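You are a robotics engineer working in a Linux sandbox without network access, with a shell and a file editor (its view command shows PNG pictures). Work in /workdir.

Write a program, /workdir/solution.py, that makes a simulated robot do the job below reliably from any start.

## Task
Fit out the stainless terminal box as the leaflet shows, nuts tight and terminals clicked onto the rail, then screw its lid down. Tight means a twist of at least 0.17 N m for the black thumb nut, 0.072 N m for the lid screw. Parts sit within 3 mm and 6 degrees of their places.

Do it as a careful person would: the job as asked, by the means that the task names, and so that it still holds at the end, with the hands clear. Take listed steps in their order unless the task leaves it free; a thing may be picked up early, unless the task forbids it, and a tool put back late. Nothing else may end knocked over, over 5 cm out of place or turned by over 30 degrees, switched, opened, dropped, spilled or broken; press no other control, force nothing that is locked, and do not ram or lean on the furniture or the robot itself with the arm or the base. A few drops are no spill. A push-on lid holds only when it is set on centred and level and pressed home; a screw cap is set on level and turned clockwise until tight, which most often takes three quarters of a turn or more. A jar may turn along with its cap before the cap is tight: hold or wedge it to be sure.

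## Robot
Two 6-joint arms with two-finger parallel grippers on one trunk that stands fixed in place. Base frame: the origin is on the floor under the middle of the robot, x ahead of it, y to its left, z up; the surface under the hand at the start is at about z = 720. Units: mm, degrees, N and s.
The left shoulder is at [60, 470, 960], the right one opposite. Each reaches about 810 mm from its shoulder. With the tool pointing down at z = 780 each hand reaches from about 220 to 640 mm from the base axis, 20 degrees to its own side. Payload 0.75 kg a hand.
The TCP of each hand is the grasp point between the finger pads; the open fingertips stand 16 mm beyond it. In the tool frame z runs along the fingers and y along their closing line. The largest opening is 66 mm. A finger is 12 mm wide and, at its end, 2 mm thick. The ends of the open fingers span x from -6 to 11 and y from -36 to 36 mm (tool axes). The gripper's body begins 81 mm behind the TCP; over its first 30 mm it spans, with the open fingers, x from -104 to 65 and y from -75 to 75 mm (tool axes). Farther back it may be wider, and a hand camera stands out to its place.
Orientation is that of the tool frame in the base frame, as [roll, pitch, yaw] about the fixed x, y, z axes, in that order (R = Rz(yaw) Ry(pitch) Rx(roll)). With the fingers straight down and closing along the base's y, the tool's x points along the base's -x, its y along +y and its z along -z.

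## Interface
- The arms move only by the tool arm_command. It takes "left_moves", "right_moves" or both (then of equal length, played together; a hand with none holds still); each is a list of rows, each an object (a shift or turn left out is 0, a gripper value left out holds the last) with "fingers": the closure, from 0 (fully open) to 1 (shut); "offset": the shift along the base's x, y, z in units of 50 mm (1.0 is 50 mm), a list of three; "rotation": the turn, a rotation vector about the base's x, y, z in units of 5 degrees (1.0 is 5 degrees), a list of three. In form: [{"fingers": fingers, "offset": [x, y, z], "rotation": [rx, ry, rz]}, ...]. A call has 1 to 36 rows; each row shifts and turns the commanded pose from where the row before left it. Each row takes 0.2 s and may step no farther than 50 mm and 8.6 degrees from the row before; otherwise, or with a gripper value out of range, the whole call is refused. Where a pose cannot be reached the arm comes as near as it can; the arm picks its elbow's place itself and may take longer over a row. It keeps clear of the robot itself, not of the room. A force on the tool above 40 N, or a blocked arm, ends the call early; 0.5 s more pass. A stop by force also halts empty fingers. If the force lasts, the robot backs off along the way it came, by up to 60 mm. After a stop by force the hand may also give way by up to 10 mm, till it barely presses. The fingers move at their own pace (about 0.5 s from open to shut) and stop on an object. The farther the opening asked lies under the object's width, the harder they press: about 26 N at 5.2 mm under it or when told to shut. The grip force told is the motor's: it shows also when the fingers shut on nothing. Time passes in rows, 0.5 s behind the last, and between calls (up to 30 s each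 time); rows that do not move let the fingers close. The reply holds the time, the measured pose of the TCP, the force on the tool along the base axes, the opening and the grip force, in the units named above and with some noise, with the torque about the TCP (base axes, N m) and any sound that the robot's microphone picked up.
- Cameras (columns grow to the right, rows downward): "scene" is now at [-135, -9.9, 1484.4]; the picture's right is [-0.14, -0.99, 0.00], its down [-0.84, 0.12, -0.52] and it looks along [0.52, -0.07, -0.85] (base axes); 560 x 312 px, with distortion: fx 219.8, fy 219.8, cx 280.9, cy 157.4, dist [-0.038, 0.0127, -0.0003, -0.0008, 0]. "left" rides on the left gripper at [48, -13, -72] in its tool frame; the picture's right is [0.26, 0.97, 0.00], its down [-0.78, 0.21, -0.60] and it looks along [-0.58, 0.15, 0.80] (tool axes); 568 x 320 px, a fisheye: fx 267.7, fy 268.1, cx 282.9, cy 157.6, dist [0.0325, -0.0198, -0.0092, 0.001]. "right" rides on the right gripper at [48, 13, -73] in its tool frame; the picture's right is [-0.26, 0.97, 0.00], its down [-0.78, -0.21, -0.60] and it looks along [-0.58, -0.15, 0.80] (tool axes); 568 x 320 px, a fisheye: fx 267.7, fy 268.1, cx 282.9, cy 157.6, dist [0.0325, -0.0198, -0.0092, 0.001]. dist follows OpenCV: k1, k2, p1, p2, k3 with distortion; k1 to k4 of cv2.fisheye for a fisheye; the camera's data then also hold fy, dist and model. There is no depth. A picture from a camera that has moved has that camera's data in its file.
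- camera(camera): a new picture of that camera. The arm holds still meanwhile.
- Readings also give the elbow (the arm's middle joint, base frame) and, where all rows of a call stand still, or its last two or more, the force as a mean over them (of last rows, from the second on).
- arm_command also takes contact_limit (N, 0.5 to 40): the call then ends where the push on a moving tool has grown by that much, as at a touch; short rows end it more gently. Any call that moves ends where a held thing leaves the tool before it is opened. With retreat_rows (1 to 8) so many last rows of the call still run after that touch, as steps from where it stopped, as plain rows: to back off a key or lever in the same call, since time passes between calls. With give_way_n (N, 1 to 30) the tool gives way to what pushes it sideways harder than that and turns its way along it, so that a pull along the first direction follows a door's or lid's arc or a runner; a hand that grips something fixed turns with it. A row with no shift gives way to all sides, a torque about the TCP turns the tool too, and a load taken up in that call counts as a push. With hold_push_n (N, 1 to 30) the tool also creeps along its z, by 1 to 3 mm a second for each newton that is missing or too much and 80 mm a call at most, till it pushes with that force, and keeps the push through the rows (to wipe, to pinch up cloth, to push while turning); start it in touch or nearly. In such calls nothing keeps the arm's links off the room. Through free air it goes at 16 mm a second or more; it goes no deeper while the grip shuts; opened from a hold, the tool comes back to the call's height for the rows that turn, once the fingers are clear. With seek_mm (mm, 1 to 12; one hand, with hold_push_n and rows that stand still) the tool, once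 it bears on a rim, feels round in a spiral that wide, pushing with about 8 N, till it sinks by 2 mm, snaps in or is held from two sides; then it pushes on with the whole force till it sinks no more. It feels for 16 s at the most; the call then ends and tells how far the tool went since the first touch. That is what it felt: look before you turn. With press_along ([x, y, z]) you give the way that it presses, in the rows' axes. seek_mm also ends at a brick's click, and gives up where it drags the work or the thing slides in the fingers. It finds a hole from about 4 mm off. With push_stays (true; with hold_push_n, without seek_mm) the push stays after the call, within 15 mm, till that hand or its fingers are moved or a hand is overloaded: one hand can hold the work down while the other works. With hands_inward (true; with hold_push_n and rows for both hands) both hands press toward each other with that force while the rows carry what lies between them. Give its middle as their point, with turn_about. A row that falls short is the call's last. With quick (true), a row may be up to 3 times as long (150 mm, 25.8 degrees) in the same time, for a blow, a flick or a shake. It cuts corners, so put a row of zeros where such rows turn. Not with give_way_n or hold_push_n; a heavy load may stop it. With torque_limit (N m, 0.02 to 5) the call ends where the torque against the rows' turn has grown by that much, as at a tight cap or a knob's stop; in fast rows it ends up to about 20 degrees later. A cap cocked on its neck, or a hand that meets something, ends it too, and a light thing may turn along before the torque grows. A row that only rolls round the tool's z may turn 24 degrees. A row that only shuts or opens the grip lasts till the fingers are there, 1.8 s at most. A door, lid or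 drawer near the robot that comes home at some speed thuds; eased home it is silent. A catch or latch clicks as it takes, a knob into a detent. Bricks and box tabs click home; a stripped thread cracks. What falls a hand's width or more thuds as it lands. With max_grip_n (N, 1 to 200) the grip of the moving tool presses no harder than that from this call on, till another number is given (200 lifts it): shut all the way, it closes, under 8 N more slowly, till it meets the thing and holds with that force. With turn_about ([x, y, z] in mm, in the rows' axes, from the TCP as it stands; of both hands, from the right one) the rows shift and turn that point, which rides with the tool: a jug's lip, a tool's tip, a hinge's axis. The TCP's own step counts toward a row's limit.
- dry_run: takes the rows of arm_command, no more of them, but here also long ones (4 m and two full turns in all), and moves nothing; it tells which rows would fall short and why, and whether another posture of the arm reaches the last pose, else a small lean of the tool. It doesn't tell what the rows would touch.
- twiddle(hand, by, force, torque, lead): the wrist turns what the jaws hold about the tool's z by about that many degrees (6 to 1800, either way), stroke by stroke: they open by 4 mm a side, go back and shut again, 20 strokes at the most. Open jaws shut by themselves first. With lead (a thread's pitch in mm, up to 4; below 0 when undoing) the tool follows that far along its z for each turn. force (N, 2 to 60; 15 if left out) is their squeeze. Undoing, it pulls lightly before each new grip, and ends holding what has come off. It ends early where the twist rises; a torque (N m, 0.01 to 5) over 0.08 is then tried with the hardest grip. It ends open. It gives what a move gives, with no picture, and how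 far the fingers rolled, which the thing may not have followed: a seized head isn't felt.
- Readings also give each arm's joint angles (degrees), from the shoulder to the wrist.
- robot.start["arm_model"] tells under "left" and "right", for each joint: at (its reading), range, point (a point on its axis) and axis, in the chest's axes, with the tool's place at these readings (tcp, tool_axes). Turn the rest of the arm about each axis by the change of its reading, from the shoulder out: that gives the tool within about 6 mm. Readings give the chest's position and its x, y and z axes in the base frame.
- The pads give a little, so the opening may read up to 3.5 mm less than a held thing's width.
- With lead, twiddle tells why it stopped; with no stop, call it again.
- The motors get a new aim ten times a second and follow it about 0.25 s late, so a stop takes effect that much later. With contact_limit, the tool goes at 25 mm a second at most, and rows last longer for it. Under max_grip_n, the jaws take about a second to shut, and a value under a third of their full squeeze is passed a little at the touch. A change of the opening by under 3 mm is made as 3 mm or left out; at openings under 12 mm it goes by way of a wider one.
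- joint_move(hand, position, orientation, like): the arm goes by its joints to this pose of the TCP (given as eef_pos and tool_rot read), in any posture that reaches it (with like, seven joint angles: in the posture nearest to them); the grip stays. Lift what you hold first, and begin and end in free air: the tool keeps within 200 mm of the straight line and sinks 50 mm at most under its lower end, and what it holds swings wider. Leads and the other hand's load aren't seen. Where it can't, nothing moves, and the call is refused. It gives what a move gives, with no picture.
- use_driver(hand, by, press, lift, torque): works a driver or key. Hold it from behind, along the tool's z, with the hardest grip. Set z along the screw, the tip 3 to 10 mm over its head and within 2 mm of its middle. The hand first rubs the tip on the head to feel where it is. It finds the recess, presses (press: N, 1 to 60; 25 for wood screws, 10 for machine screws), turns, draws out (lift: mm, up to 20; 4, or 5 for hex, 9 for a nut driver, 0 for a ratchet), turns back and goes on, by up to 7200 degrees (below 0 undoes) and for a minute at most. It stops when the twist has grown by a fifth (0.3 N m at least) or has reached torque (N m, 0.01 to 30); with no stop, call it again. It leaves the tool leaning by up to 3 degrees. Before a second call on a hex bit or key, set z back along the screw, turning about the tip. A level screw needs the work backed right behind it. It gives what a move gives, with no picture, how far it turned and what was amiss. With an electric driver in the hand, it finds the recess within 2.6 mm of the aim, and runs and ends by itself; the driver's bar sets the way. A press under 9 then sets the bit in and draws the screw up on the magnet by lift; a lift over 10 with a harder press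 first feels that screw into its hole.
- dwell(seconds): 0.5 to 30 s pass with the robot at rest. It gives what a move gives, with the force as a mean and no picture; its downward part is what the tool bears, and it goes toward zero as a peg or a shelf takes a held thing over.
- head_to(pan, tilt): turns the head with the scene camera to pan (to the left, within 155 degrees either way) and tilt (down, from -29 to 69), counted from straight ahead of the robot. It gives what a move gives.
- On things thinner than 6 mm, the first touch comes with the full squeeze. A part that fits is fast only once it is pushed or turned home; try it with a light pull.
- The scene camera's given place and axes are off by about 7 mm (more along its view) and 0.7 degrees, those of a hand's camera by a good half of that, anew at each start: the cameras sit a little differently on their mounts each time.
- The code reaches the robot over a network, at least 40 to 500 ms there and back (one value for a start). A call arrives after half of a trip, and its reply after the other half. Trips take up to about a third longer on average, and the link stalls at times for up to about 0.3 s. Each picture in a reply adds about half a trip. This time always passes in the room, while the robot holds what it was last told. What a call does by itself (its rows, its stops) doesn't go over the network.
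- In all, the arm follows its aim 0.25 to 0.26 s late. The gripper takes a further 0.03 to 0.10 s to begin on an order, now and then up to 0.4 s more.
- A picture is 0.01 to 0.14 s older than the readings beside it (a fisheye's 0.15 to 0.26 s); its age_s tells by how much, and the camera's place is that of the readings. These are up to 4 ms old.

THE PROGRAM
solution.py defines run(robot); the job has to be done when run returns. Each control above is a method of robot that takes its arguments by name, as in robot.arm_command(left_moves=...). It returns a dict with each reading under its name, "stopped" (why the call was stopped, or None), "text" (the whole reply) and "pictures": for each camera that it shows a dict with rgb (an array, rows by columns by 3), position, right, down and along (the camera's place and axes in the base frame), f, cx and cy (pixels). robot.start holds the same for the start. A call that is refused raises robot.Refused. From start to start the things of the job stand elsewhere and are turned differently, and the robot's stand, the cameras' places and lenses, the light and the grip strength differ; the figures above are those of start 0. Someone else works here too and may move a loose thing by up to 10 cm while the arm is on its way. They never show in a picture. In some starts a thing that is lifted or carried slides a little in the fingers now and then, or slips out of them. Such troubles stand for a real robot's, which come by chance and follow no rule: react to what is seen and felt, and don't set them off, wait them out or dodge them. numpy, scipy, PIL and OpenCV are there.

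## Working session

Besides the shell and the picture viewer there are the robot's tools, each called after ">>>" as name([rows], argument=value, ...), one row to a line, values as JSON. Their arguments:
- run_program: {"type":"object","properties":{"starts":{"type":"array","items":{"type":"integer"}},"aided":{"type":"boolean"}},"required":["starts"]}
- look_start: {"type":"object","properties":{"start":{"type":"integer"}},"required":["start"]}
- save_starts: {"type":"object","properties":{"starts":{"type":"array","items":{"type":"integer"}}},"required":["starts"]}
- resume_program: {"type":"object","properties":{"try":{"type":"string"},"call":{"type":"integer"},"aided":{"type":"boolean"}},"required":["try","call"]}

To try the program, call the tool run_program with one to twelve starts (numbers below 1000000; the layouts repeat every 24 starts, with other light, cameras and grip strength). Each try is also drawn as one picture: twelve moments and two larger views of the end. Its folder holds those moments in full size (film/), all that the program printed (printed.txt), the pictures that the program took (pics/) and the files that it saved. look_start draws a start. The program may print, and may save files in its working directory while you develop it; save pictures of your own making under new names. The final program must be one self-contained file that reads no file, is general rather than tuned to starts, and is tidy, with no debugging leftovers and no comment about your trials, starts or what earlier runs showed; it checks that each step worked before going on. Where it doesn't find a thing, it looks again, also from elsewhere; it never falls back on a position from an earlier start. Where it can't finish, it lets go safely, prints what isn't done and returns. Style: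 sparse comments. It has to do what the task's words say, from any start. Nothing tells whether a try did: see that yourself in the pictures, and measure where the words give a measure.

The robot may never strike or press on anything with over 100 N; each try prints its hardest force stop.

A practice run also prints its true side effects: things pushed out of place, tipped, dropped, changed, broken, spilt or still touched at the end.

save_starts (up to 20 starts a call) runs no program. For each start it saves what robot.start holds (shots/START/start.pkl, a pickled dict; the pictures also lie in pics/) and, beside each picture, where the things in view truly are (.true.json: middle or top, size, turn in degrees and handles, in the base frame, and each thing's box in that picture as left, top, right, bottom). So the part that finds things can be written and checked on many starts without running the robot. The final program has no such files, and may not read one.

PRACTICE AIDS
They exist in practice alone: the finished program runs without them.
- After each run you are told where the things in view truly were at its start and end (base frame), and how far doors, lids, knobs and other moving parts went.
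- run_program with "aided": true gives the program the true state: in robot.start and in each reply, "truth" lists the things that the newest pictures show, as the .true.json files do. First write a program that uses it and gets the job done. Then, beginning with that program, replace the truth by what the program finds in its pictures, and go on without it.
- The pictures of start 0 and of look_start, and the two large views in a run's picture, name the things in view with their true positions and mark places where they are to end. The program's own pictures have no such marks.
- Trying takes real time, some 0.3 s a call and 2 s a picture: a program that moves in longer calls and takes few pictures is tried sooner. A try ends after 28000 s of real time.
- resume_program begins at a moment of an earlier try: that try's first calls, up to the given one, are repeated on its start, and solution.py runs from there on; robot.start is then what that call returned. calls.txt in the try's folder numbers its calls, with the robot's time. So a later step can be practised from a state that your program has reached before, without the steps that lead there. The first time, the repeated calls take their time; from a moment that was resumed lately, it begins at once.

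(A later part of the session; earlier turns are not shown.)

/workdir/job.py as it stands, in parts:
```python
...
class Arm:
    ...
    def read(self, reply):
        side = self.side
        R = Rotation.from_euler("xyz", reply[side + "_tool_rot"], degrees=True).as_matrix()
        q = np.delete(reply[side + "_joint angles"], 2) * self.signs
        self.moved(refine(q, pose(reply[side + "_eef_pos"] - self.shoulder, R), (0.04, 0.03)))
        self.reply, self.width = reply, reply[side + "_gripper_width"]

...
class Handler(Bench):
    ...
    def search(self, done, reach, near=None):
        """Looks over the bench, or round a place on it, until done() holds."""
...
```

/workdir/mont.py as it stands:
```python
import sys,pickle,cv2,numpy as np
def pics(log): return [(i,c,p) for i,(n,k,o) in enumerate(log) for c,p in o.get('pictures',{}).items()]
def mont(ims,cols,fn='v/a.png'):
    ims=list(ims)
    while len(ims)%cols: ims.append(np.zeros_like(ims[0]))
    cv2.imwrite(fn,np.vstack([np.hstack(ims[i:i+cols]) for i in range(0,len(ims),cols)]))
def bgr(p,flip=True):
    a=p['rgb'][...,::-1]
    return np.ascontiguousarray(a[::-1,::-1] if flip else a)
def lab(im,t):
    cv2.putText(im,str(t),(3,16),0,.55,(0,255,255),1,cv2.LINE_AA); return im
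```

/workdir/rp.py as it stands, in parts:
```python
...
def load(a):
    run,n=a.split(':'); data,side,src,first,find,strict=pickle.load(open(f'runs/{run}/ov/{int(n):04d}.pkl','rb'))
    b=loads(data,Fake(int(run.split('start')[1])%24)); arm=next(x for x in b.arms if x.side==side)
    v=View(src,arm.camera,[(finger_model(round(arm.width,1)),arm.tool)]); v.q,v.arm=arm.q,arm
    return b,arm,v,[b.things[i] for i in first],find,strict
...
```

View /workdir/v/a.png

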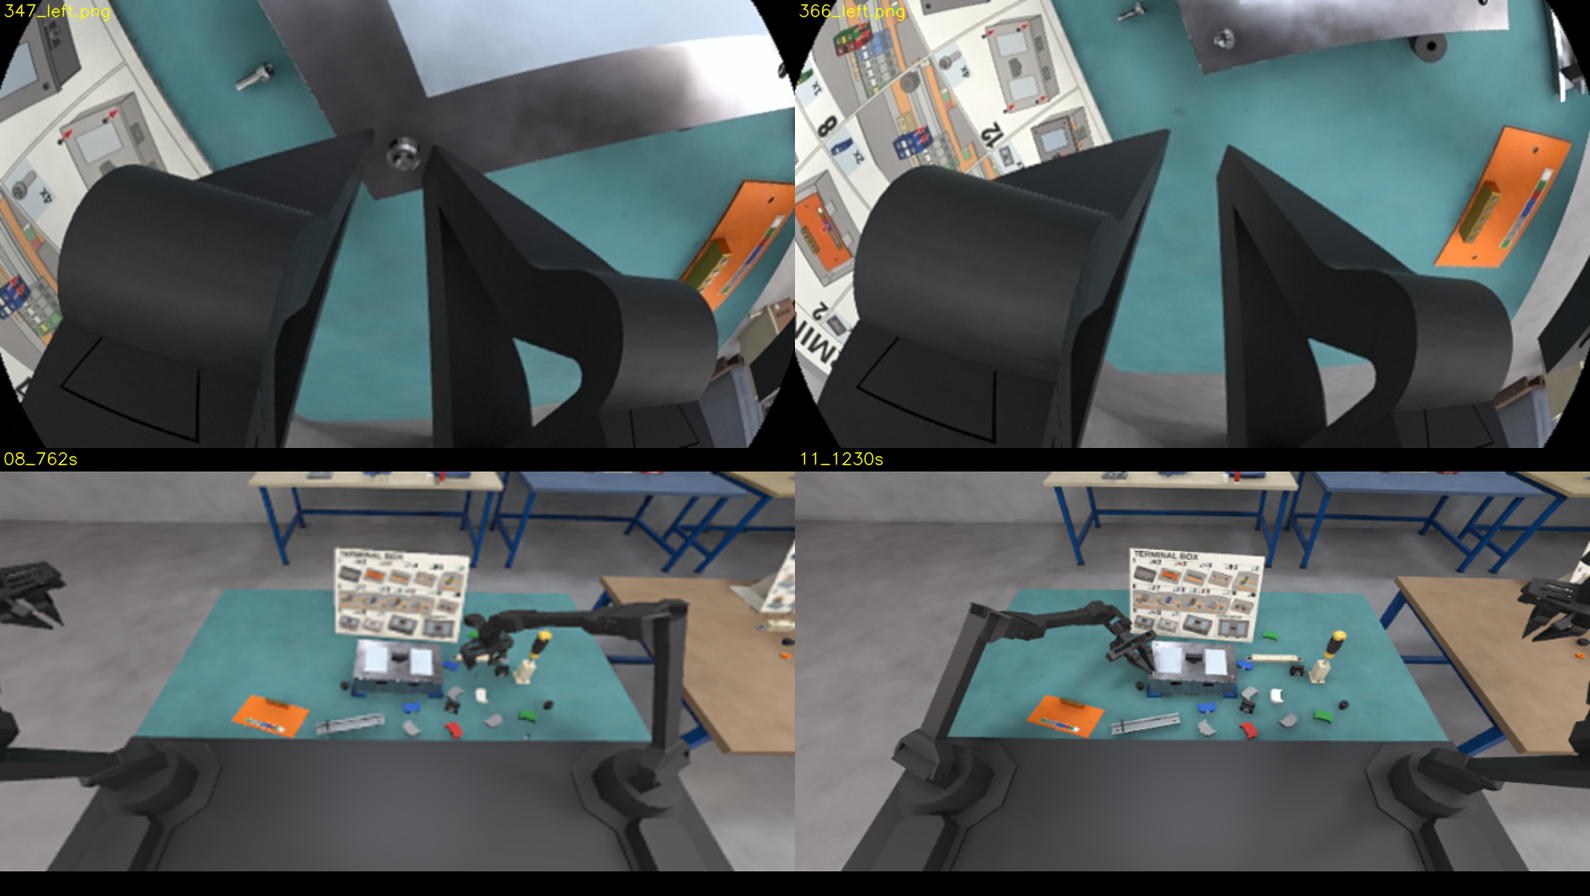

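```bash
cd /workdir && show(){ awk -v a=$2 -v b=$3 '$1>=a && $1<=b' runs/019_start$1/log.txt | grep -v "TRUE nless lid \[[0-9 -]*\] y-*[0-9]* t0$" | grep -vE "^[0-9]+ [0-9]+ +(settle|line)" | sed -E 's/look (.) [0-9.]+s/look/; s/(rail|grey|blue|green|red t|white|thumb|cable|mount|drive|leafl|screw|fing) +[0-9.]+\/[0-9]+\/[0-9]+ //g' | cut -c1-170; }; echo 43; show 43 505 546; echo 28; show 28 328 356; echo 41; show 41 372 395; echo 44; show 44 430 516
```

```text
43
505 991   look lid s 0.59/2/23 lid 0.65/29/110 inhand [-4.3 0.0 1.8 -0.0 2.0 0.1]
510 996   lower to 8.0: False h 9.7 [-2.0 -1.3 9.7 1.3 -1.1 0.2]
513 998   lower to 8.0: False h 9.7 [-0.6 -1.6 9.7 1.0 -1.0 0.3]
516 1001   lower to 8.0: False h 9.5 [-0.0 -1.0 9.5 0.7 -0.5 0.3]
519 1004   lower to 8.0: False h 8.9 [0.8 0.6 8.9 1.7 -0.4 0.7]
520 1008   wiggle (2, 1.0, 2, array([0., 0., 0., 0., 0., 0.])): h 8.4 [-1.4 -1.3 8.4 -0.0 0.4 0.0]
520 1008   lower to 8.0: True h 8.4 [-1.4 -1.3 8.4 -0.0 0.4 0.0]
523 1011   lower to 0.0: False h 7.0 [2.4 1.0 7.0 1.4 -0.6 0.7]
524 1014   wiggle (1.5, 1.0, 2, array([0., 0., 0., 0., 0., 0.])): h 7.2 [-1.1 -1.4 7.2 0.1 0.2 0.1]
527 1017   lower to 0.0: False h 5.9 [2.8 1.0 5.9 1.7 -0.5 0.6]
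528 1021   wiggle (3, 1.0, 2, array([0., 0., 0., 0., 0., 0.])): h 6.0 [-1.2 -1.7 6.0 -0.0 0.4 0.0]
531 1024   lower to 0.0: False h 4.2 [3.1 0.5 4.2 1.9 -1.0 0.1]
535 1027   look lid s 0.46/2/22 lid 0.59/27/119 inhand [-4.0 0.0 2.2 -0.2 2.2 0.1]
540 1032   lower to 8.0: True h 3.6 [-1.1 -2.6 3.6 1.0 -0.5 0.1]
543 1034   lower to 0.0: False h 1.5 [1.6 0.6 1.5 1.4 -0.5 0.4]
544 1034   look lid 0.57/18/87 lid s 0.48/0/22 inhand [-3.9 0.0 2.4 -0.3 2.2 0.1]
545 1036    jaws 15.0 -> 15.0 0.4N
546 1038 DONE start_screw (-108, -63) lags [0.28 1.78 -1.71 1.64 1.22 -3.29] [0.47 0.05 0.26 -0.16 0.07 0.54]
546 1038 STATE 546 
546 1038 ALL DONE
28
328 839   lower to 8.0: False h 9.5 [-0.3 -0.4 9.5 -0.2 -0.4 -0.2]
331 843   lower to 8.0: False h 9.3 [0.8 0.9 9.3 0.2 -0.5 -0.4]
332 847   wiggle (2, 1.0, 2, array([0., 0., 0., 0., 0., 0.])): h 9.4 [0.4 -1.2 9.4 -0.0 -0.0 -0.1]
335 851   lower to 8.0: False h 8.8 [0.7 0.9 8.8 -0.1 -0.7 -0.2]
336 857   wiggle (3.5, 1.0, 3, array([0., 0., 0., 0., 0., 0.])): h 9.2 [-1.2 -1.2 9.2 -0.2 0.1 0.3]
339 860   lower to 8.0: False h 8.7 [1.0 0.9 8.7 0.5 -0.5 -0.1]
342 863   look box 0.90/1/28 lid s 0.42/1/24 lid 0.91/2/121 inhand [-0.2 0.2 0.4 0.0 14.9 0.1]
344 866   lower to 8.0: True h 8.5 [0.4 -0.1 8.5 0.1 -0.1 -0.0]
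351 875   lower to 0.0: True h -1.0 [-0.4 0.6 -1.0 0.0 0.2 0.0]
352 875   look lid 0.87/1/98 lid s! 0.35/5/26 box 0.88/1/25 inhand [-0.2 0.2 0.4 0.0 14.9 0.1]
352 875 TROUBLE in start_screw : the lid screw has tipped over
355 881    jaws 0.0 -> 7.8 32.3N
355 881  SET [372 -122 724] lean -33
356 887   go r [60 34 108 -58 34 110] [2.2 2.0 4.0 0.4 -0.6 -0.2]
41
373 857   lower to 8.0: False h 9.0 [0.3 2.0 9.0 0.1 -0.5 -0.6]
374 861   wiggle (2, 1.0, 2, array([0., 0., 0., 0., 0., 0.])): h 9.0 [-1.5 0.0 9.0 -0.3 0.3 -0.1]
375 862   lower to 8.0: True h 8.3 [-1.6 2.0 8.3 -0.4 -0.3 0.1]
378 865   lower to 0.0: False h 7.8 [-0.8 3.4 7.8 0.6 -0.3 0.2]
379 869   wiggle (1.5, 1.0, 2, array([0., 0., 0., 0., 0., 0.])): h 7.7 [-1.6 0.2 7.7 -0.0 0.1 0.3]
382 872   lower to 0.0: False h 5.5 [-1.2 3.8 5.5 0.8 -0.5 0.2]
383 877   wiggle (3, 1.0, 2, array([0., 0., 0., 0., 0., 0.])): h 5.2 [-1.1 -1.4 5.2 -0.2 0.1 -0.1]
390 884   lower to 0.0: True h -0.9 [-0.6 1.5 -0.9 -0.5 -0.8 0.1]
391 884   look lid 0.80/6/124 lid s! 0.34/1/23 box 0.84/5/20 inhand [-1.0 -0.1 0.1 -1.3 15.8 -0.9]
391 884 TROUBLE in start_screw : the lid screw has tipped over
394 889    jaws 0.0 -> 7.7 30.7N
394 889  SET [279 -125 724] lean -28
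395 896   go r [48 25 126 67 19 -103] [1.5 -2.2 -0.7 -0.3 -0.3 0.2]
44
431 902   lower to 8.0: False h 11.7 [0.5 -1.4 11.7 -0.4 -0.4 -0.5]
434 904   look lid s 0.43/1/33 lid! 0.03/0/92 white! 0.47/8/20 inhand [-3.9 -0.1 0.8 0.7 -8.1 0.3]
440 911   lower to 8.0: False h 11.4 [0.2 -0.2 11.4 0.4 -0.3 -0.0]
444 915   lower to 8.0: False h 11.2 [-0.9 1.0 11.2 0.8 0.2 0.2]
447 918   lower to 8.0: False h 11.1 [0.3 -1.8 11.1 -0.3 -0.5 0.2]
451 923   lower to 8.0: True h 8.4 [-1.7 -0.6 8.4 0.2 0.1 0.0]
455 927   lower to 0.0: True h -1.3 [-1.7 0.1 -1.3 0.1 1.0 -0.4]
456 927   look lid 0.83/17/56 lid s! 0.33/1/25 grey ! 0.44/2/67 inhand [-3.9 -0.1 0.8 0.7 -8.1 0.3]
456 927 TROUBLE in start_screw : the lid screw has tipped over
459 932    jaws 0.0 -> 8.0 26.2N
459 932  SET [336 -38 724] lean -43
461 942   go l [-75 55 67 46 52 -93] [-1.1 -0.4 0.7 0.1 -0.2 -0.2]
462 942   look lid s 0.39/5/31 box 0.80/8/187 lid! 0.34/2/21 inhand [-3.0 -0.2 1.6 0.8 -8.3 0.3]
469 951    jaws 19.0 -> 18.6 0.1N
471 953   look lid s 0.47/2/49 box 0.77/4/196 lid 0.62/3/99 
471 953 STEP start_screw (108, -63)
471 953  PICK lid screw [346 -41 723] left cost 7.0 lean -43 w 8 final True square True
472 960   go l [-79 53 70 55 54 -102] [-1.1 0.5 0.2 0.2 0.4 -0.2]
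473 960   look lid s 0.52/2/54 box 0.79/8/245 lid 0.59/0/221 
474 963    jaws 19.0 -> 18.8 0.1N
477 966   glance lid s! 0.38/3/45
481 969   glance lid s! 0.22/0/45
481 969   STRADDLE corner 0.8 screw in tool [0.2 0.2 0.6 -0.5 -1.5 -0.1]
482 970    jaws 0.0 -> 2.5 25.7N
483 971    jaws 23.0 -> 22.4 0.1N
484 973 TROUBLE in pick : the fingers missed the lid screw
486 976 STEP start_screw (108, -63)
486 976  PICK lid screw [348 -44 723] left cost 8.0 lean -43 w 8 final True square True
487 980   go l [-78 52 73 57 50 -101] [-0.1 -0.2 0.8 0.3 -0.0 -0.3]
488 980   look lid s 0.57/1/51 box 0.82/13/245 lid 0.60/1/225 lid s 0.56/3/30 
489 983    jaws 19.0 -> 19.0 0.0N
492 986   glance lid s! 0.24/7/47
496 989   glance lid s! 0.17/0/48
496 989   STRADDLE corner 1.0 screw in tool [0.0 0.9 1.0 -0.5 -1.3 0.2]
497 990    jaws 0.0 -> 2.5 26.3N
498 992    jaws 23.0 -> 22.4 0.0N
499 993 TROUBLE in pick : the fingers missed the lid screw
501 996 STEP start_screw (108, -63)
501 996  PICK lid screw [346 -44 723] left cost 8.2 lean -38 w 8 final True square True
502 1000   go l [-79 53 69 49 54 -98] [0.5 -1.7 0.8 -0.3 -0.2 0.1]
503 1000   look lid s 0.52/1/50 box 0.78/5/216 lid 0.50/1/96 
504 1003    jaws 19.0 -> 19.6 0.1N
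507 1006   glance lid s! 0.39/3/51
511 1009   glance lid s! 0.22/2/50
511 1009   STRADDLE corner 0.9 screw in tool [-0.1 -0.7 0.7 -0.0 -1.6 0.2]
512 1011    jaws 0.0 -> 2.5 25.9N
513 1012    jaws 23.0 -> 23.4 0.1N
514 1013 TROUBLE in pick : the fingers missed the lid screw
516 1016 STEP start_screw (108, 63)
516 1016  PICK lid screw [350 -43 723] right cost 7.6 lean -43 w 8 final True square True
```

```bash
cd /workdir && show(){ awk -v a=$2 -v b=$3 '$1>=a && $1<=b' runs/019_start$1/log.txt | grep -v "TRUE nless lid \[[0-9 -]*\] y-*[0-9]* t0$" | grep -vE "^[0-9]+ [0-9]+ +(settle|line)|PULL" | sed -E 's/look (.) [0-9.]+s/look \1/; s/(rail|grey|blue|green|red t|white|thumb|cable|mount|drive|leafl|screw|fing) +[0-9.]+\/[0-9]+\/[0-9]+ //g' | cut -c1-150; }; echo 43; grep -E "REFUSED|TEXT|lags" runs/019_start43/log.txt | cut -c1-200; show 43 439 505 | grep -E "go l|look l|GAUGE|PICK"; echo 44;  grep -E "REFUSED|TEXT|lags" runs/019_start44/log.txt | grep -v torque | cut -c1-200; show 44 78 434 | grep -E "go l|look l|GAUGE|PICK"
```

```text
43
70 205 DONE fit_lid lags [-0.12 0.29 -0.10 0.01 -0.31 -0.12] [0.12 0.16 -0.24 -0.10 -0.06 0.04]
135 319 DONE start_screw (-108, 63) lags [0.04 0.08 0.22 -0.08 -0.52 -0.03] [0.17 0.16 0.06 -0.62 0.01 0.55]
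201 499   TEXT arm_command stopped in row 4 (left hand): the torque grew by the amount asked; the commanded pose is now the measured one stopped in row 4 (left hand): the torque grew by the amount ask
210 508   TEXT arm_command stopped in row 3 (left hand): the torque grew by the amount asked; the commanded pose is now the measured one stopped in row 3 (left hand): the torque grew by the amount ask
226 547   TEXT arm_command stopped in row 25 (left hand): the torque grew by the amount asked; the commanded pose is now the measured one stopped in row 25 (left hand): the torque grew by the amount a
235 568   TEXT arm_command stopped in row 29 (left hand): the torque grew by the amount asked; the commanded pose is now the measured one stopped in row 29 (left hand): the torque grew by the amount a
279 645   TEXT arm_command stopped in row 7 (left hand): the held thing left the tool; the commanded pose is now the measured one stopped in row 7 (left hand): the held thing left the tool; the comman
304 687   TEXT arm_command None right hand out of reach, approached as far as the arm can: row 27 (row 27: joint 2 at its end (1 is at the shoulder); short by 7.0 mm and 2.0 degrees)
359 766 DONE start_screw (108, -63) lags [0.59 1.38 -0.76 -0.11 -1.17 -1.20] [0.47 0.05 0.26 -0.16 0.07 0.54]
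439 888 DONE start_screw (108, 63) lags [0.62 0.77 -0.25 0.06 -1.07 -1.96] [0.47 0.05 0.26 -0.16 0.07 0.54]
546 1038 DONE start_screw (-108, -63) lags [0.28 1.78 -1.71 1.64 1.22 -3.29] [0.47 0.05 0.26 -0.16 0.07 0.54]
439 888  PICK lid screw [357 41 723] right cost 7.3 lean -24 w 8 final False square False
460 920  PICK lid screw [252 -159 723] right cost 16.3 lean -16 w 8 final False square True
484 950  PICK lid screw [306 -127 723] right cost 10.5 lean -39 w 8 final True square True
498 978   GAUGE [-4.2 0.1 1.6 -0.1 1.2 -0.1] like 0.9157789810324864 insert lean 45
44
78 223 DONE fit_lid lags [-0.10 0.09 0.07 -0.01 0.13 0.31] [0.03 -0.78 0.11 -0.07 -0.06 0.01]
273 548 DONE start_screw (-108, 63) lags [-0.11 -0.05 0.33 0.03 -0.26 0.28] [-0.10 0.02 -0.01 -0.00 -0.09 0.10]
545 1067 DONE start_screw (108, 63) lags [0.21 -0.01 0.19 -0.13 -0.26 0.31] [0.19 0.11 0.15 -0.07 0.02 0.02]
78 223   look l lid 0.93/3/151 
78 223  PICK lid screw [352 -360 723] right cost 14.5 lean -3 w 8 final False square True
98 266  PICK lid screw [684 -341 723] right cost 17.0 lean -28 w 8 final False square True
118 303  PICK lid screw [334 -120 723] left cost 8.3 lean -33 w 8 final True square True
121 323   go l [-74 51 71 36 30 -54] [-0.1 -0.1 2.7 0.1 0.1 0.2]
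122 323   look l lid s 0.58/0/51 box 0.86/12/151 lid 0.47/2/83 red t 
135 340   go l [-65 28 93 1 58 -61] [1.2 -0.8 -0.1 -0.1 -0.4 0.1]
136 340   look l lid s 0.72/9/37 box 0.82/1/46 lid 0.87/3/42 inhand [-2.6 0.0 -1.5 -0.4 -9.4 -0.5]
136 340   GAUGE [-2.6 0.0 -1.5 -0.4 -9.4 -0.5] like None insert lean 50
137 347   go l [-21 54 67 -62 66 -61] [2.3 1.1 1.8 -0.2 -0.2 0.1]
138 347   look l box 0.58/2/20 lid s 0.61/3/38 lid 0.64/12/220 -rail inhand [-3.3 0.1 -0.9 -0.2 -10.1 -0.4]
141 350   look l box 0.76/0/18 lid s 0.63/0/38 lid 0.70/4/212 inhand [-3.5 0.2 -0.5 -0.1 -10.6 -0.4]
161 376   look l box! 0.19/2/23 lid s 0.51/4/37 lid 0.70/21/214 inhand [-3.6 0.3 -0.6 -0.5 -11.0 -0.7]
177 400   look l box 0.84/1/26 lid s 0.50/1/37 lid 0.70/1/215 inhand [-3.6 0.3 -0.1 -0.6 -10.8 -0.8]
197 427   look l box 0.77/0/25 lid s 0.38/0/35 lid 0.68/3/219 inhand [-3.6 0.4 0.3 -0.7 -11.0 -0.9]
217 463   go l [-23 47 77 -21 59 117] [0.1 -0.3 2.4 -0.2 -0.4 0.3]
218 463   look l lid s 0.61/7/34 lid! 0.36/6/48 inhand [-2.9 0.2 0.8 -0.6 -11.6 -0.8]
223 470   look l lid s 0.66/0/56 box 0.96/1/20 lid 0.57/17/162 
223 470  PICK lid screw [344 -39 723] left cost 6.8 lean -43 w 8 final True square True
225 483   go l [-79 53 70 55 55 -103] [0.3 0.6 2.9 -0.0 -0.4 0.2]
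226 483   look l lid s 0.82/1/52 box 0.83/19/250 lid 0.56/1/239 
236 498   go l [-76 44 62 10 66 -128] [-0.7 1.4 -1.1 0.3 0.5 0.1]
237 498   look l lid s 0.95/6/21 box 0.90/4/102 lid 0.86/6/136 inhand [-2.7 0.1 0.9 0.2 9.1 0.1]
237 498   GAUGE [-2.7 0.1 0.9 0.2 9.1 0.1] like None insert lean 40
238 503   go l [-29 49 60 -29 63 -87] [1.4 0.1 2.2 -0.2 -0.1 0.1]
239 503   look l box 0.86/3/26 lid s 0.89/1/21 lid 0.96/4/143 inhand [-2.3 0.1 0.8 -0.3 11.3 -0.2]
241 505   look l lid s 0.89/0/21 lid 0.96/2/123 inhand [-2.2 0.1 0.6 -0.6 12.2 -0.4]
271 544   look l lid 0.95/4/121 lid s 0.70/2/22 inhand [-1.8 0.2 0.7 -0.7 12.5 -0.4]
274 551   go l [-42 58 37 9 81 -88] [-1.3 -1.8 0.7 0.1 0.1 -0.2]
275 551   look l lid 0.88/6/77 lid s 0.89/1/17 
392 840  PICK lid screw [488 216 723] left cost 7.0 lean -43 w 8 final True square True
393 848   go l [-12 55 69 -38 74 130] [-0.8 0.5 -6.9 0.0 0.6 0.1]
394 848   look l lid s 0.77/0/47 box 0.71/7/192 lid 0.45/4/105 
406 864   go l [-9 26 97 -2 49 139] [0.5 -0.7 0.6 -0.1 -0.1 -0.3]
407 864   look l lid s 0.70/4/37 inhand [-3.0 -0.1 0.7 0.2 -10.7 0.1]
407 864   GAUGE [-3.0 -0.1 0.7 0.2 -10.7 0.1] like None insert lean 40
408 871   go l [-71 50 68 65 30 100] [-0.6 0.1 1.8 -0.1 -0.2 -0.0]
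409 871   look l lid s 0.70/2/35 lid 0.87/7/119 inhand [-3.5 -0.1 0.7 0.4 -9.4 0.1]
412 874   look l lid s 0.91/1/31 lid 0.81/7/87 inhand [-3.5 -0.1 0.8 0.9 -8.2 0.4]
434 904   look l lid s 0.43/1/33 lid! 0.03/0/92 white! 0.47/8/20 inhand [-3.9 -0.1 0.8 0.7 -8.1 0.3]
```

```bash
cd /workdir && cat src/g_scene.py
```

```text
# ---------------------------------------------------------------- the bench and all that is on it

class Bench:
    """What is known of the work: keeps the things' poses up with the pictures."""

    def __init__(self, robot):
        self.robot, self.belief = robot, Belief()
        self.world = Frame(self.belief)
        self.arms = [Arm(robot, self.belief, self.world, side) for side in ("right", "left")]

        def make(kind, colour, count=1):
            return [Thing(self.belief, kind, colour) for _ in range(count)]

        (self.box,), (self.leaflet,) = make(BOX, "steel"), make(LEAFLET, "pale")
        (self.plate,), (self.rail,), (self.lid,) = make(PLATE, "orange"), make(RAIL, "steel"), make(LID, "steel")
        (self.strip,), (self.stand,) = make(STRIP, "pale"), make(STAND, "pale")
        self.terminals = [Thing(self.belief, TERMINAL, colour) for colour in ROW]
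        self.nuts, self.entries, self.screws = make(NUT, "black", 2), make(ENTRY, "black", 2), make(SCREW, "steel", 7)
        self.fixtures = [self.box, self.leaflet, self.stand, self.strip]
        self.parts = [self.plate, self.lid, self.rail] + self.terminals + self.entries + self.nuts + self.screws
        self.things = self.fixtures + self.parts
        self.hints = []

    def known(self):
        return [t for t in self.things if t.parent is not None]

    def screens(self, view, thing):
        return view.screens + [(t.model, t) for t in self.known() if t is not thing and view.faces(t)]

    def snap(self, arm):
        view = View(arm.picture(), arm.camera, [(finger_model(round(arm.width, 1)), arm.tool)])
        view.q, view.arm = arm.q, arm
        return view

    def look(self, arm, first=(), find=False):
        """Takes a picture with a hand's camera; tells for each thing in sight whether it was where expected."""
        return self.study(self.snap(arm), first, find)

    def check_fingers(self, view):
        fingers, tool = view.screens[0]
        if view.arm.held is None and view.arm.width > 25:
            track(view, tool, fingers, [], 0.6)

    def study(self, view, first, find):
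        self.view = view
        self.check_fingers(view)
        things = [t for t in self.known() if t is not self.leaflet and not (t.fitted and t.kind in (NUT, SCREW)) and view.faces(t)
                  and view.distance(t.middle()) < 420 + t.model.radius]
        seen = {}
        for thing in sorted(things, key=lambda t: (first.index(t) if t in first else len(first), view.distance(t.middle()) / t.model.radius))[:None if find else 8]:
            seen[thing] = self.follow(view, thing, thing in first and find)
        if find or any(t.parent is None for t in seen):
            self.discover(view)
        return seen

    def follow(self, view, thing, closely):
        """Tracks a thing; a loose one that does not look as it should is forgotten."""
        screens = self.screens(view, thing)
        if thing in (self.strip, self.stand):
            thing.loosen(spread(0.7, 0.7, 0.2, 0, 0, 0.3))
        if thing.parent is not self.world or thing in self.fixtures:
            return track(view, thing, thing.model, screens, 0.36 if thing.colour in ("steel", "black") else 0.55)
        for slack, least in ((0.1, 0.55), (5, 0.45))[closely:]:
            doubt = spread(slack, slack, 0, 0, 0, min(12, 40 * slack / thing.model.radius))
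            thing.loosen(doubt)
            quality = track(view, thing, thing.model, screens, least, keep=5)
            if quality:
                break
            thing.loosen(-doubt)
        clarity = thing.kind.clarity
        if (quality or 0) < 0.8 * clarity:
            likeness = self.likeness(view, thing)
            if closely and quality is False or likeness is not None and likeness + (quality or 0.45 * clarity) < 1.33 * clarity:
                thing.forget()
                return False
        if quality:
            self.inspect(view, thing)
        return quality

    def hidden(self, view, but=None):
        masks = [view.silhouette(t.model, t.pose()) for t in self.known() if t is not but and view.faces(t)]
        return view.blind | grow(sum(masks, np.zeros(view.blind.shape)) > 0, 2)

    def likeness(self, view, thing):
        """How well the thing's colour fills its silhouette and no more; None where much of it is hidden."""
        shape, shown = view.silhouette(thing.model, thing.pose()) > 0.5, ~self.hidden(view, thing)
        if (shape & shown).sum() < max(25, 0.6 * shape.sum()) or not view.inside(view.project(thing.middle())):
            return None
        evidence, rim = view.evidence(thing.colour) * shown, grow(shape, int(2 + np.sqrt(shape.sum()) / 9)) & ~shape
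        return evidence[shape].sum() / ((shape & shown).sum() + evidence[rim].sum()) + 0.15 * (thing.colour == "steel")

    def shade(self, view, model, T):
        shape = ~grow(view.silhouette(model, T) < 0.5, 1) & ~view.blind
        return np.percentile(view.tones[0][..., 2][shape], 65) if shape.any() else 0.0

    def inspect(self, view, thing):
        """Gathers what the outline does not tell: grey or white, and which end is which."""
        if thing.colour in ("grey", "white"):
            thing.shades.append(self.shade(view, thing.model, thing.pose()))
        if thing.kind.spot:
            point, channel = thing.kind.spot
            U = view.project(apply(thing.pose(), [point, apply(spin(z=180), point)]))
            if view.inside(U).all() and not view.blind[tuple(U.round().astype(int).T[::-1])].any():
                here, there = (cv2.getRectSubPix(view.tones[0][..., channel].copy(), (3, 3), tuple(u)).min() for u in U)
                thing.votes += (there - here) * 300 / view.distance(thing.middle())
                if thing.votes < 0:
                    thing.local, thing.votes = thing.local @ spin(z=180), -thing.votes

    def off_bench(self, view):
        """The pixels outside the mat's outline, and those that show the robot's trunk."""
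        mat = np.zeros(view.blind.shape, np.uint8)
        if view.tones[1].any():
            cv2.fillConvexPoly(mat, cv2.convexHull(cv2.findNonZero(view.tones[1].astype(np.uint8))), 1)
        rays = view.rays(view.grid[::4, ::4])
        trunk = np.isfinite(TRUNK.entry(view.eye.pose()[:3, 3], rays.reshape(-1, 3))).reshape(rays.shape[:2])
        return (mat == 0) | (cv2.resize(trunk.astype(np.uint8), tuple(view.size)) > 0)

    def discover(self, view, among=None, reach=520):
        """Looks for the things whose place is unknown."""
        beyond = self.off_bench(view)
        hidden = beyond | self.hidden(view)
        for colours in (["orange"], ["green"], ["blue"], ["red"], ["steel", "black", "grey", "white"]):
            evidence = {c: view.evidence(c) for c in colours}
            for _ in range(2):
                before, strange = hidden, []
                for centre, blob in blobs(evidence[colours[0]], hidden, 14):
                    missing = [t for t in among or self.parts if t.parent is None and t.colour in colours]
                    place = view.on_level(centre, TABLE + 5)
                    if missing and view.distance(place) < reach and (blob & ~hidden).sum() > 0.6 * blob.sum():
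                        if self.name_blob(view, missing, evidence, hidden, centre, blob):
                            hidden = beyond | self.hidden(view)
                        elif (grow(blob, 1) & hidden).sum() < 0.3 * blob.sum():
                            strange.append((colours, place, blob.sum() * (view.distance(place) / view.f[0]) ** 2))
                if hidden is before:
                    break
            self.hints += strange

    def suspects(self, thing):
        """Places where something like this thing showed without being made out, the likeliest first."""
        area = np.prod(np.sort(np.ptp(thing.model.corners, axis=0))[1:])
        places = np.array([p for colours, p, size in self.hints if thing.colour in colours and 0.12 * area < size < 2.5 * area]).reshape(-1, 3)
        for other in self.known():
            places = places[other.model.depth(apply(inv(other.pose()), places)) > 14]
        places, found = places[on_bench(self.box.pose(), places, -10)], []
        while len(places) and len(found) < 5:
            near = np.linalg.norm(places - places[:, None], axis=2) < 15 + thing.model.radius
            found.append(places[near[near.sum(1).argmax()]].mean(0))
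            places = places[~near[near.sum(1).argmax()]]
        return found

    def name_blob(self, view, missing, evidence, hidden, centre, blob):
        light = np.percentile(view.tones[0][..., 2][blob], 60)
        scale = view.f[0] / view.distance(view.on_level(centre, TABLE))
        best = (0.0, None, None)
        for kind, colour in {t.kind: t.colour for t in missing}.items():
            size = blob.sum() / (kind.model.radius * scale) ** 2
            if size < 0.12 or size > 7 or (light > -0.05 if colour == "black" else light < -0.55 and colour in ("grey", "white")):
                continue
            if kind is SCREW and (grow(blob, 1) & hidden).sum() > 0.08 * blob.sum():
                continue
            seeds = [centre]
            if size > 2.6 and kind.model.radius < 40 or not blob[tuple(centre.round().astype(int)[::-1])]:
                seeds.append(np.array(cv2.minMaxLoc(cv2.distanceTransform(blob.astype(np.uint8), cv2.DIST_L2, 3))[3], float))
            for seed in seeds:
                score, T = recognise(view, kind, evidence[colour], hidden, seed, blob.sum())
                best = max(best, (score + 0.25 * (1 - kind.clarity), T, kind), key=lambda b: b[0])
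        score, T, kind = best
        if score < 0.72:
            return False
        white = kind is TERMINAL and self.shade(view, kind.model, T) > 0.5
        place = apply(T, kind.model.middle)
        self.settle(view, min((t for t in missing if t.kind is kind), key=lambda t: (
            (t.colour == "white") != white, 130 if t.last_seen is None else np.linalg.norm(t.last_seen - place))), T)
        return True

    def settle(self, view, thing, T):
        """Enters a thing that rests on the table about at T."""
        thing.reset(view.eye, inv(view.eye.pose()) @ T, spread(0, 0))
        thing.attach(self.world, spread(4, 4, 20, 5, 5, 5))
        thing.pin(thing.local, 1e3, 1e3, 0.15, 0.2, 0.2, 1e3)
        thing.shades = []
        if track(view, thing, thing.model, self.screens(view, thing), 0.4, search=thing.model.radius > 40):
            self.inspect(view, thing)

    def overview(self, picture, widen=1.0):
        """Finds the large things in a picture from the head: the box, its neighbours, then the loose ones."""
        view = View(picture, Frame(self.belief, self.world, camera_pose(picture), spread(5, 0.6)))
        blank = View({**picture, "rgb": cv2.morphologyEx(view.rgb, cv2.MORPH_CLOSE, np.ones((13, 13), np.uint8))}, view.eye)
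        areas = [(self.box, (480, 0), -90, (55, 60, 3)), (self.leaflet, (220, 0), 0, (28, 45, 6)),
                 (self.strip, (80, -265), -90, (10, 10, 2)), (self.stand, (0, -385), 0, (10, 10, 2))]
        for thing, place, yaw, size in areas:
            if thing.parent is None and (thing is self.box or self.box.parent):
                x, y = np.add(place, 0 if thing is self.box else self.box.pose()[:2, 3])
                a, b, c = np.multiply(size, widen)
                thing.reset(self.world, shift(x, y, TABLE) @ spin(z=yaw), spread(a, b, 0.1, 0.05, 0.05, c))
                if not track(blank if thing is self.leaflet else view, thing, thing.model, self.screens(view, thing), 0.35, budget=40000):
                    thing.forget()
                elif thing in (self.strip, self.stand):
                    thing.loosen(spread(6, 6, 0, 0, 0, 2))
        self.discover(view, self.parts[:3], 2000)
        return view
```

```bash
cd /workdir && python - <<'E'
import cv2,glob,numpy as np
from mont import *
fs=['runs/019_start44/ov/%04d.jpg'%n for n in (161,434,456,473)]
ims=[lab(cv2.imread(f),f.split('/')[-1]) for f in fs]
print(ims[0].shape)
ims=[cv2.resize(i,(795,448),interpolation=cv2.INTER_AREA) for i in ims]
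# map call numbers to pictures
cams=[int(l.split()[0]) for l in open('runs/019_start44/calls.txt') if 'camera' in l]
pics=sorted(f for f in glob.glob('runs/019_start44/pics/*.png') if '/000_' not in f)
print(len(cams),len(pics))
m=dict(zip(cams,pics))
for c in (477,481): ims.append(lab(cv2.resize(cv2.imread(m[c]),(795,448),interpolation=cv2.INTER_CUBIC),c))
mont(ims,2)
E
grep -n "JOINT_LOW\|CRANK\b" src/b_kin.py | head; grep -n -A3 "def within_range" src/b_kin.py; python -c "
import pickle;s=pickle.load(open('shots/0/start.pkl','rb'));print(s['arm_model']['right']['range'],s['arm_model']['left']['range'])"; grep -E "^30[3-5] " runs/019_start43/log.txt | cut -c1-150
```

```text
(640, 1136, 3)
110 110
6:CRANK = np.degrees(np.arctan2(UPPER_ARM[0], UPPER_ARM[2]))
8:JOINT_LOW = np.array([-110, -60, CRANK + 14, -125, 16, -166])
49:    shoulder = np.degrees(np.arctan2(r, w[..., 2]) - np.arctan2(FOREARM * np.sin(bend), a + FOREARM * np.cos(bend))) - CRANK
50:    elbow = np.degrees(bend) + CRANK
64:    return ((q > JOINT_LOW - slack) & (q < JOINT_HIGH + slack)).all(-1)
63:def within_range(q, slack=0.0):
64-    return ((q > JOINT_LOW - slack) & (q < JOINT_HIGH + slack)).all(-1)
65-
66-
[[-175.0, 175.0], [-104.0, 70.0], [0.0, 0.0], [2.0, 178.0], [-175.0, 175.0], [-105.0, 126.0], [-175.0, 175.0]] [[-175.0, 175.0], [-104.0, 70.0], [0.0, 0.0], [2.0, 178.0], [-175.0, 175.0], [-105.0, 126.0], [-175.0, 175.0]]
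304 687   TEXT arm_command None right hand out of reach, approached as far as the arm can: row 27 (row 27: joint 2 at its end (1 is at the shoulder); 
304 687   go r [1 72 30 18 108 -141] [1.7 -1.6 9.7 -1.0 -0.5 -1.4]
305 687   TRUE nless lid [466 -1 804] y-90 t0
305 687   look r 1.4s fing 0.97/1/170 lid s 0.76/5/53 drive 0.79/5/107 screw 0.84/8/50 box 0.83/9/61 lid 0.74/2/80 blue  0.95/10/56 green 0.88/3/143 g
305 687  PICK lid screw [328 -125 723] right cost 13.6 lean -1 w 8 final False square True
```

View /workdir/v/a.png

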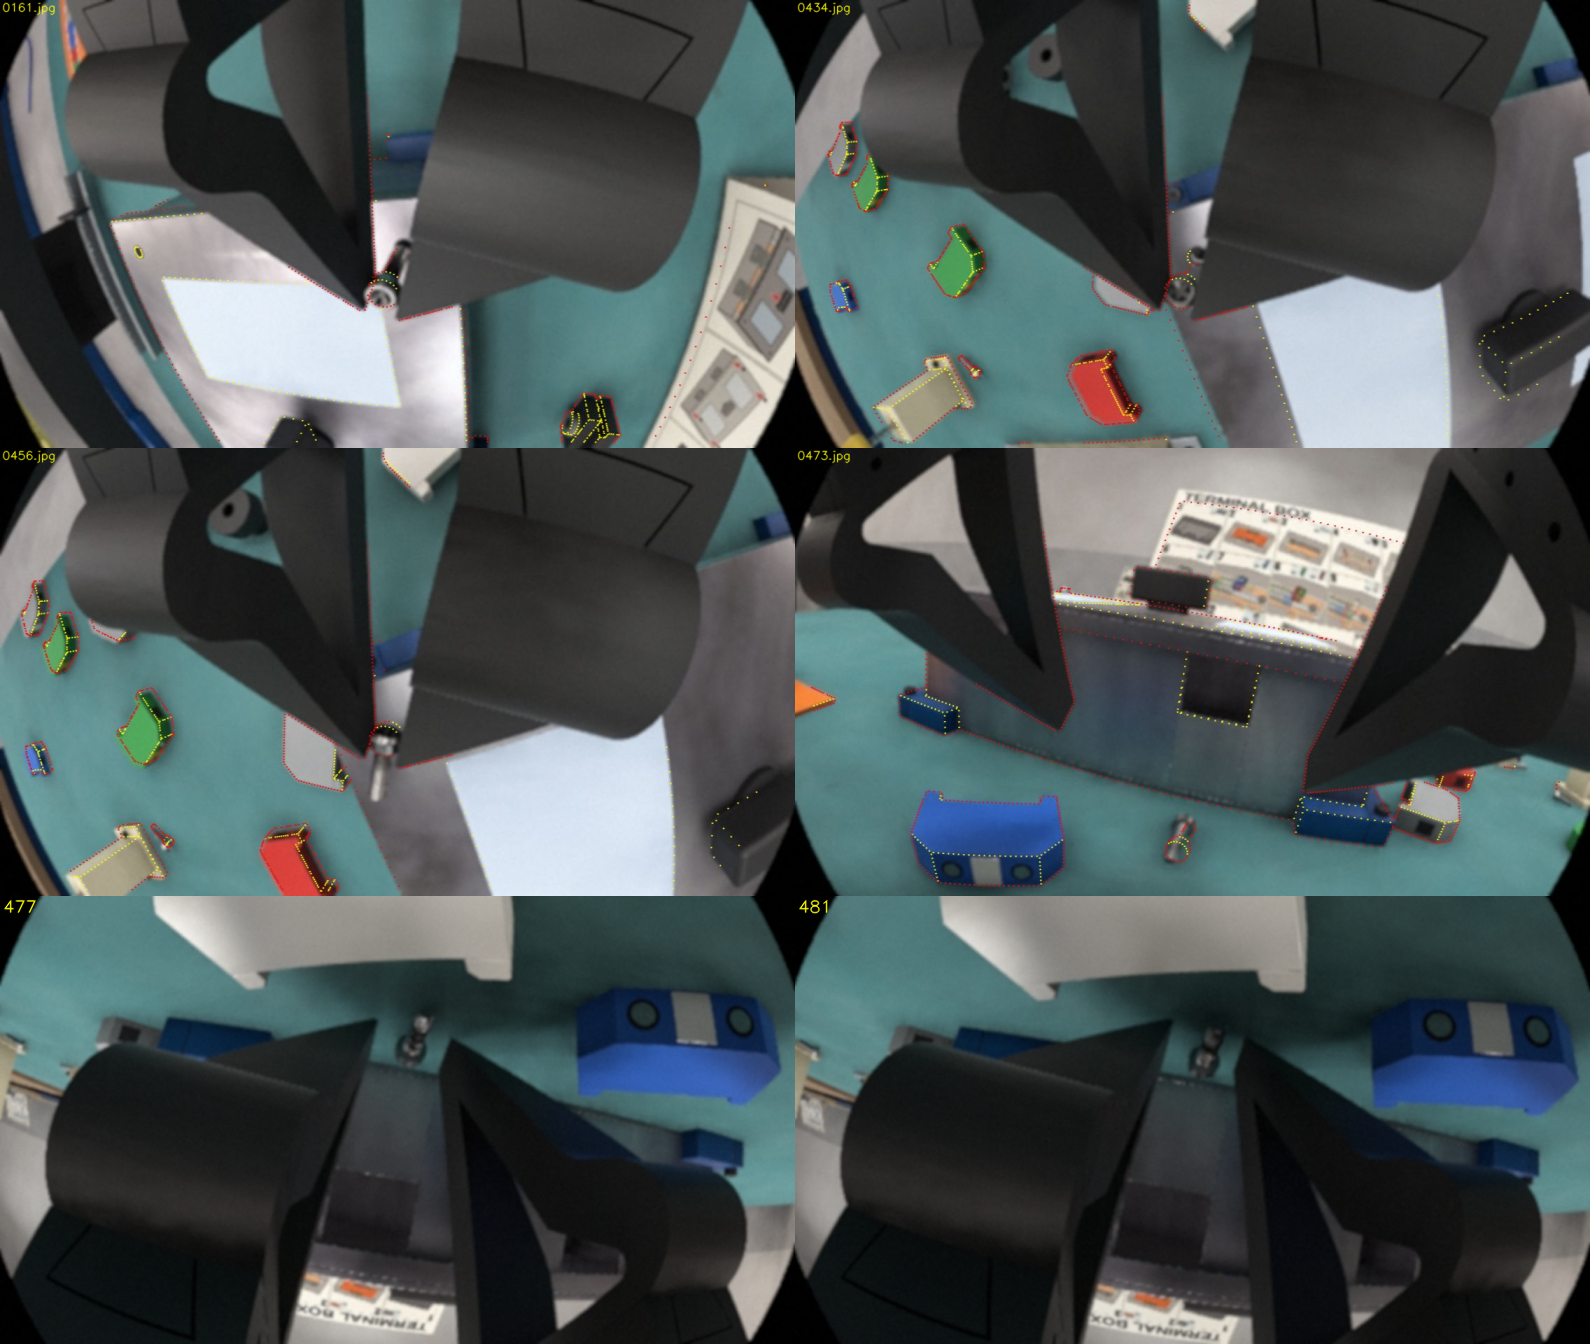

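```bash
cd /workdir && python - <<'E'
import cv2,glob,numpy as np,re
from mont import *
ims=[]
def crop(f):
    im=cv2.imread(f); return cv2.resize(im[280:560,400:720],(320,280),interpolation=cv2.INTER_AREA)
for s in (27,28,33,34,35,36,38,41,43,44):
    L=open(f'runs/019_start{s}/log.txt').read().split('\n')
    last=None
    for l in L:
        if ' look ' in l: last=l
        if 'DONE start_screw' in l or 'tipped' in l:
            n=int(last.split()[0]); q=re.search(r'lid s!? [\d.]+',last)
            ims.append(lab(crop(f'runs/019_start{s}/ov/{n:04d}.jpg'),f"{s} {n} {q.group(0)[5:] if q else ''} {'TIP' if 'tipped' in l else ''}"))
print(len(ims))
mont([cv2.resize(i,(240,210),interpolation=cv2.INTER_AREA) for i in ims],8)
E
grep -n -A48 "^def track" src/f_see.py
```

```text
39
233:def track(view, frame, model, screens, least=0.5, search=True, budget=12000, keep=3):
234-    """Corrects the belief by the model's edges and tells how well they fit; None where too little is in sight."""
235-    T, H = frame.pose(), frame.against(view.eye)
236-    doubt = H @ frame.belief.P @ H.T
237-    points = edge_points(view, model, T, screens)
238-    if len(points[0]) < 16:
239-        return None
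240-    J = pixel_jacobian(view, T, points[0])
241-    blur = np.sqrt(np.einsum("nij,jk,nik->", J, doubt, J) / len(J))
242-    if blur < 1.0 or not search:
243-        fits = [Fit(view, T, points, doubt, first=min(3.0, 1.2 + 2 * blur))]
244-    else:
245-        nudges, step = rough_fits(view, T, *points[:2], doubt, budget, keep)
246-        fits = []
247-        for d in nudges:
248-            points = edge_points(view, model, nudge(T, d), screens) if blur > 2.5 else points
249-            if len(points[0]) >= 16:
250-                fits.append(Fit(view, T, points, doubt, d, step))
251-    fit = max(fits, key=lambda f: f.quality - 0.004 * f.oddness, default=None)
252-    if fit is None or fit.quality < least or fit.oddness > 30 + 200 * max(0, fit.quality - 0.65):
253-        return False
254-    sight = apply(T, model.middle) - view.eye.pose()[:3, 3]
255-    far = np.linalg.norm(sight)
256-    noise = spread(0.05 + 0.0007 * far, 0.05 + 0.06 * far / model.radius)
257-    noise[:3, :3] += 0.003 ** 2 * np.outer(sight, sight)
258-    frame.belief.observe(H, np.linalg.solve(np.eye(6) + fit.information @ noise, fit.information), fit.z)
259-    return fit.quality
260-
261-
262-# ---------------------------------------------------------------- finding a part by its colour and outline
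263-
264-class Patch:
265-    """The evidence for one colour round a place in a picture."""
266-
267-    def __init__(self, view, evidence, hidden, centre, half):
268-        self.view, self.size, self.corner = view, np.array([2 * half + 1] * 2), np.round(centre).astype(int) - half
269-        move = np.array([[1, 0, -self.corner[0]], [0, 1, -self.corner[1]]], np.float32)
270-        self.open = cv2.warpAffine((~hidden).astype(np.float32), move, tuple(self.size))
271-        self.evidence = cv2.warpAffine(evidence, move, tuple(self.size)) * self.open
272-
273-    def match(self, model, T, slide=0):
274-        """How well the silhouette fits, at the best of small shifts, and that shift."""
275-        shape = self.view.silhouette(model, T, self.corner + slide, self.size - 2 * slide, 3 if self.size[0] < 90 else 1)
276-        area = shape.sum() + 1e-6
277-        rim = grow(shape > 0.3, int(2 + np.sqrt(area) / 9)) - shape
278-        if slide:
279-            hit, spill, seen = (cv2.matchTemplate(a, b, cv2.TM_CCORR) for a, b in ((self.evidence, shape), (self.evidence, rim), (self.open, shape)))
280-        else:
281-            hit, spill, seen = (np.atleast_2d((a * b).sum()) for a, b in ((self.evidence, shape), (self.evidence, rim), (self.open, shape)))
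```

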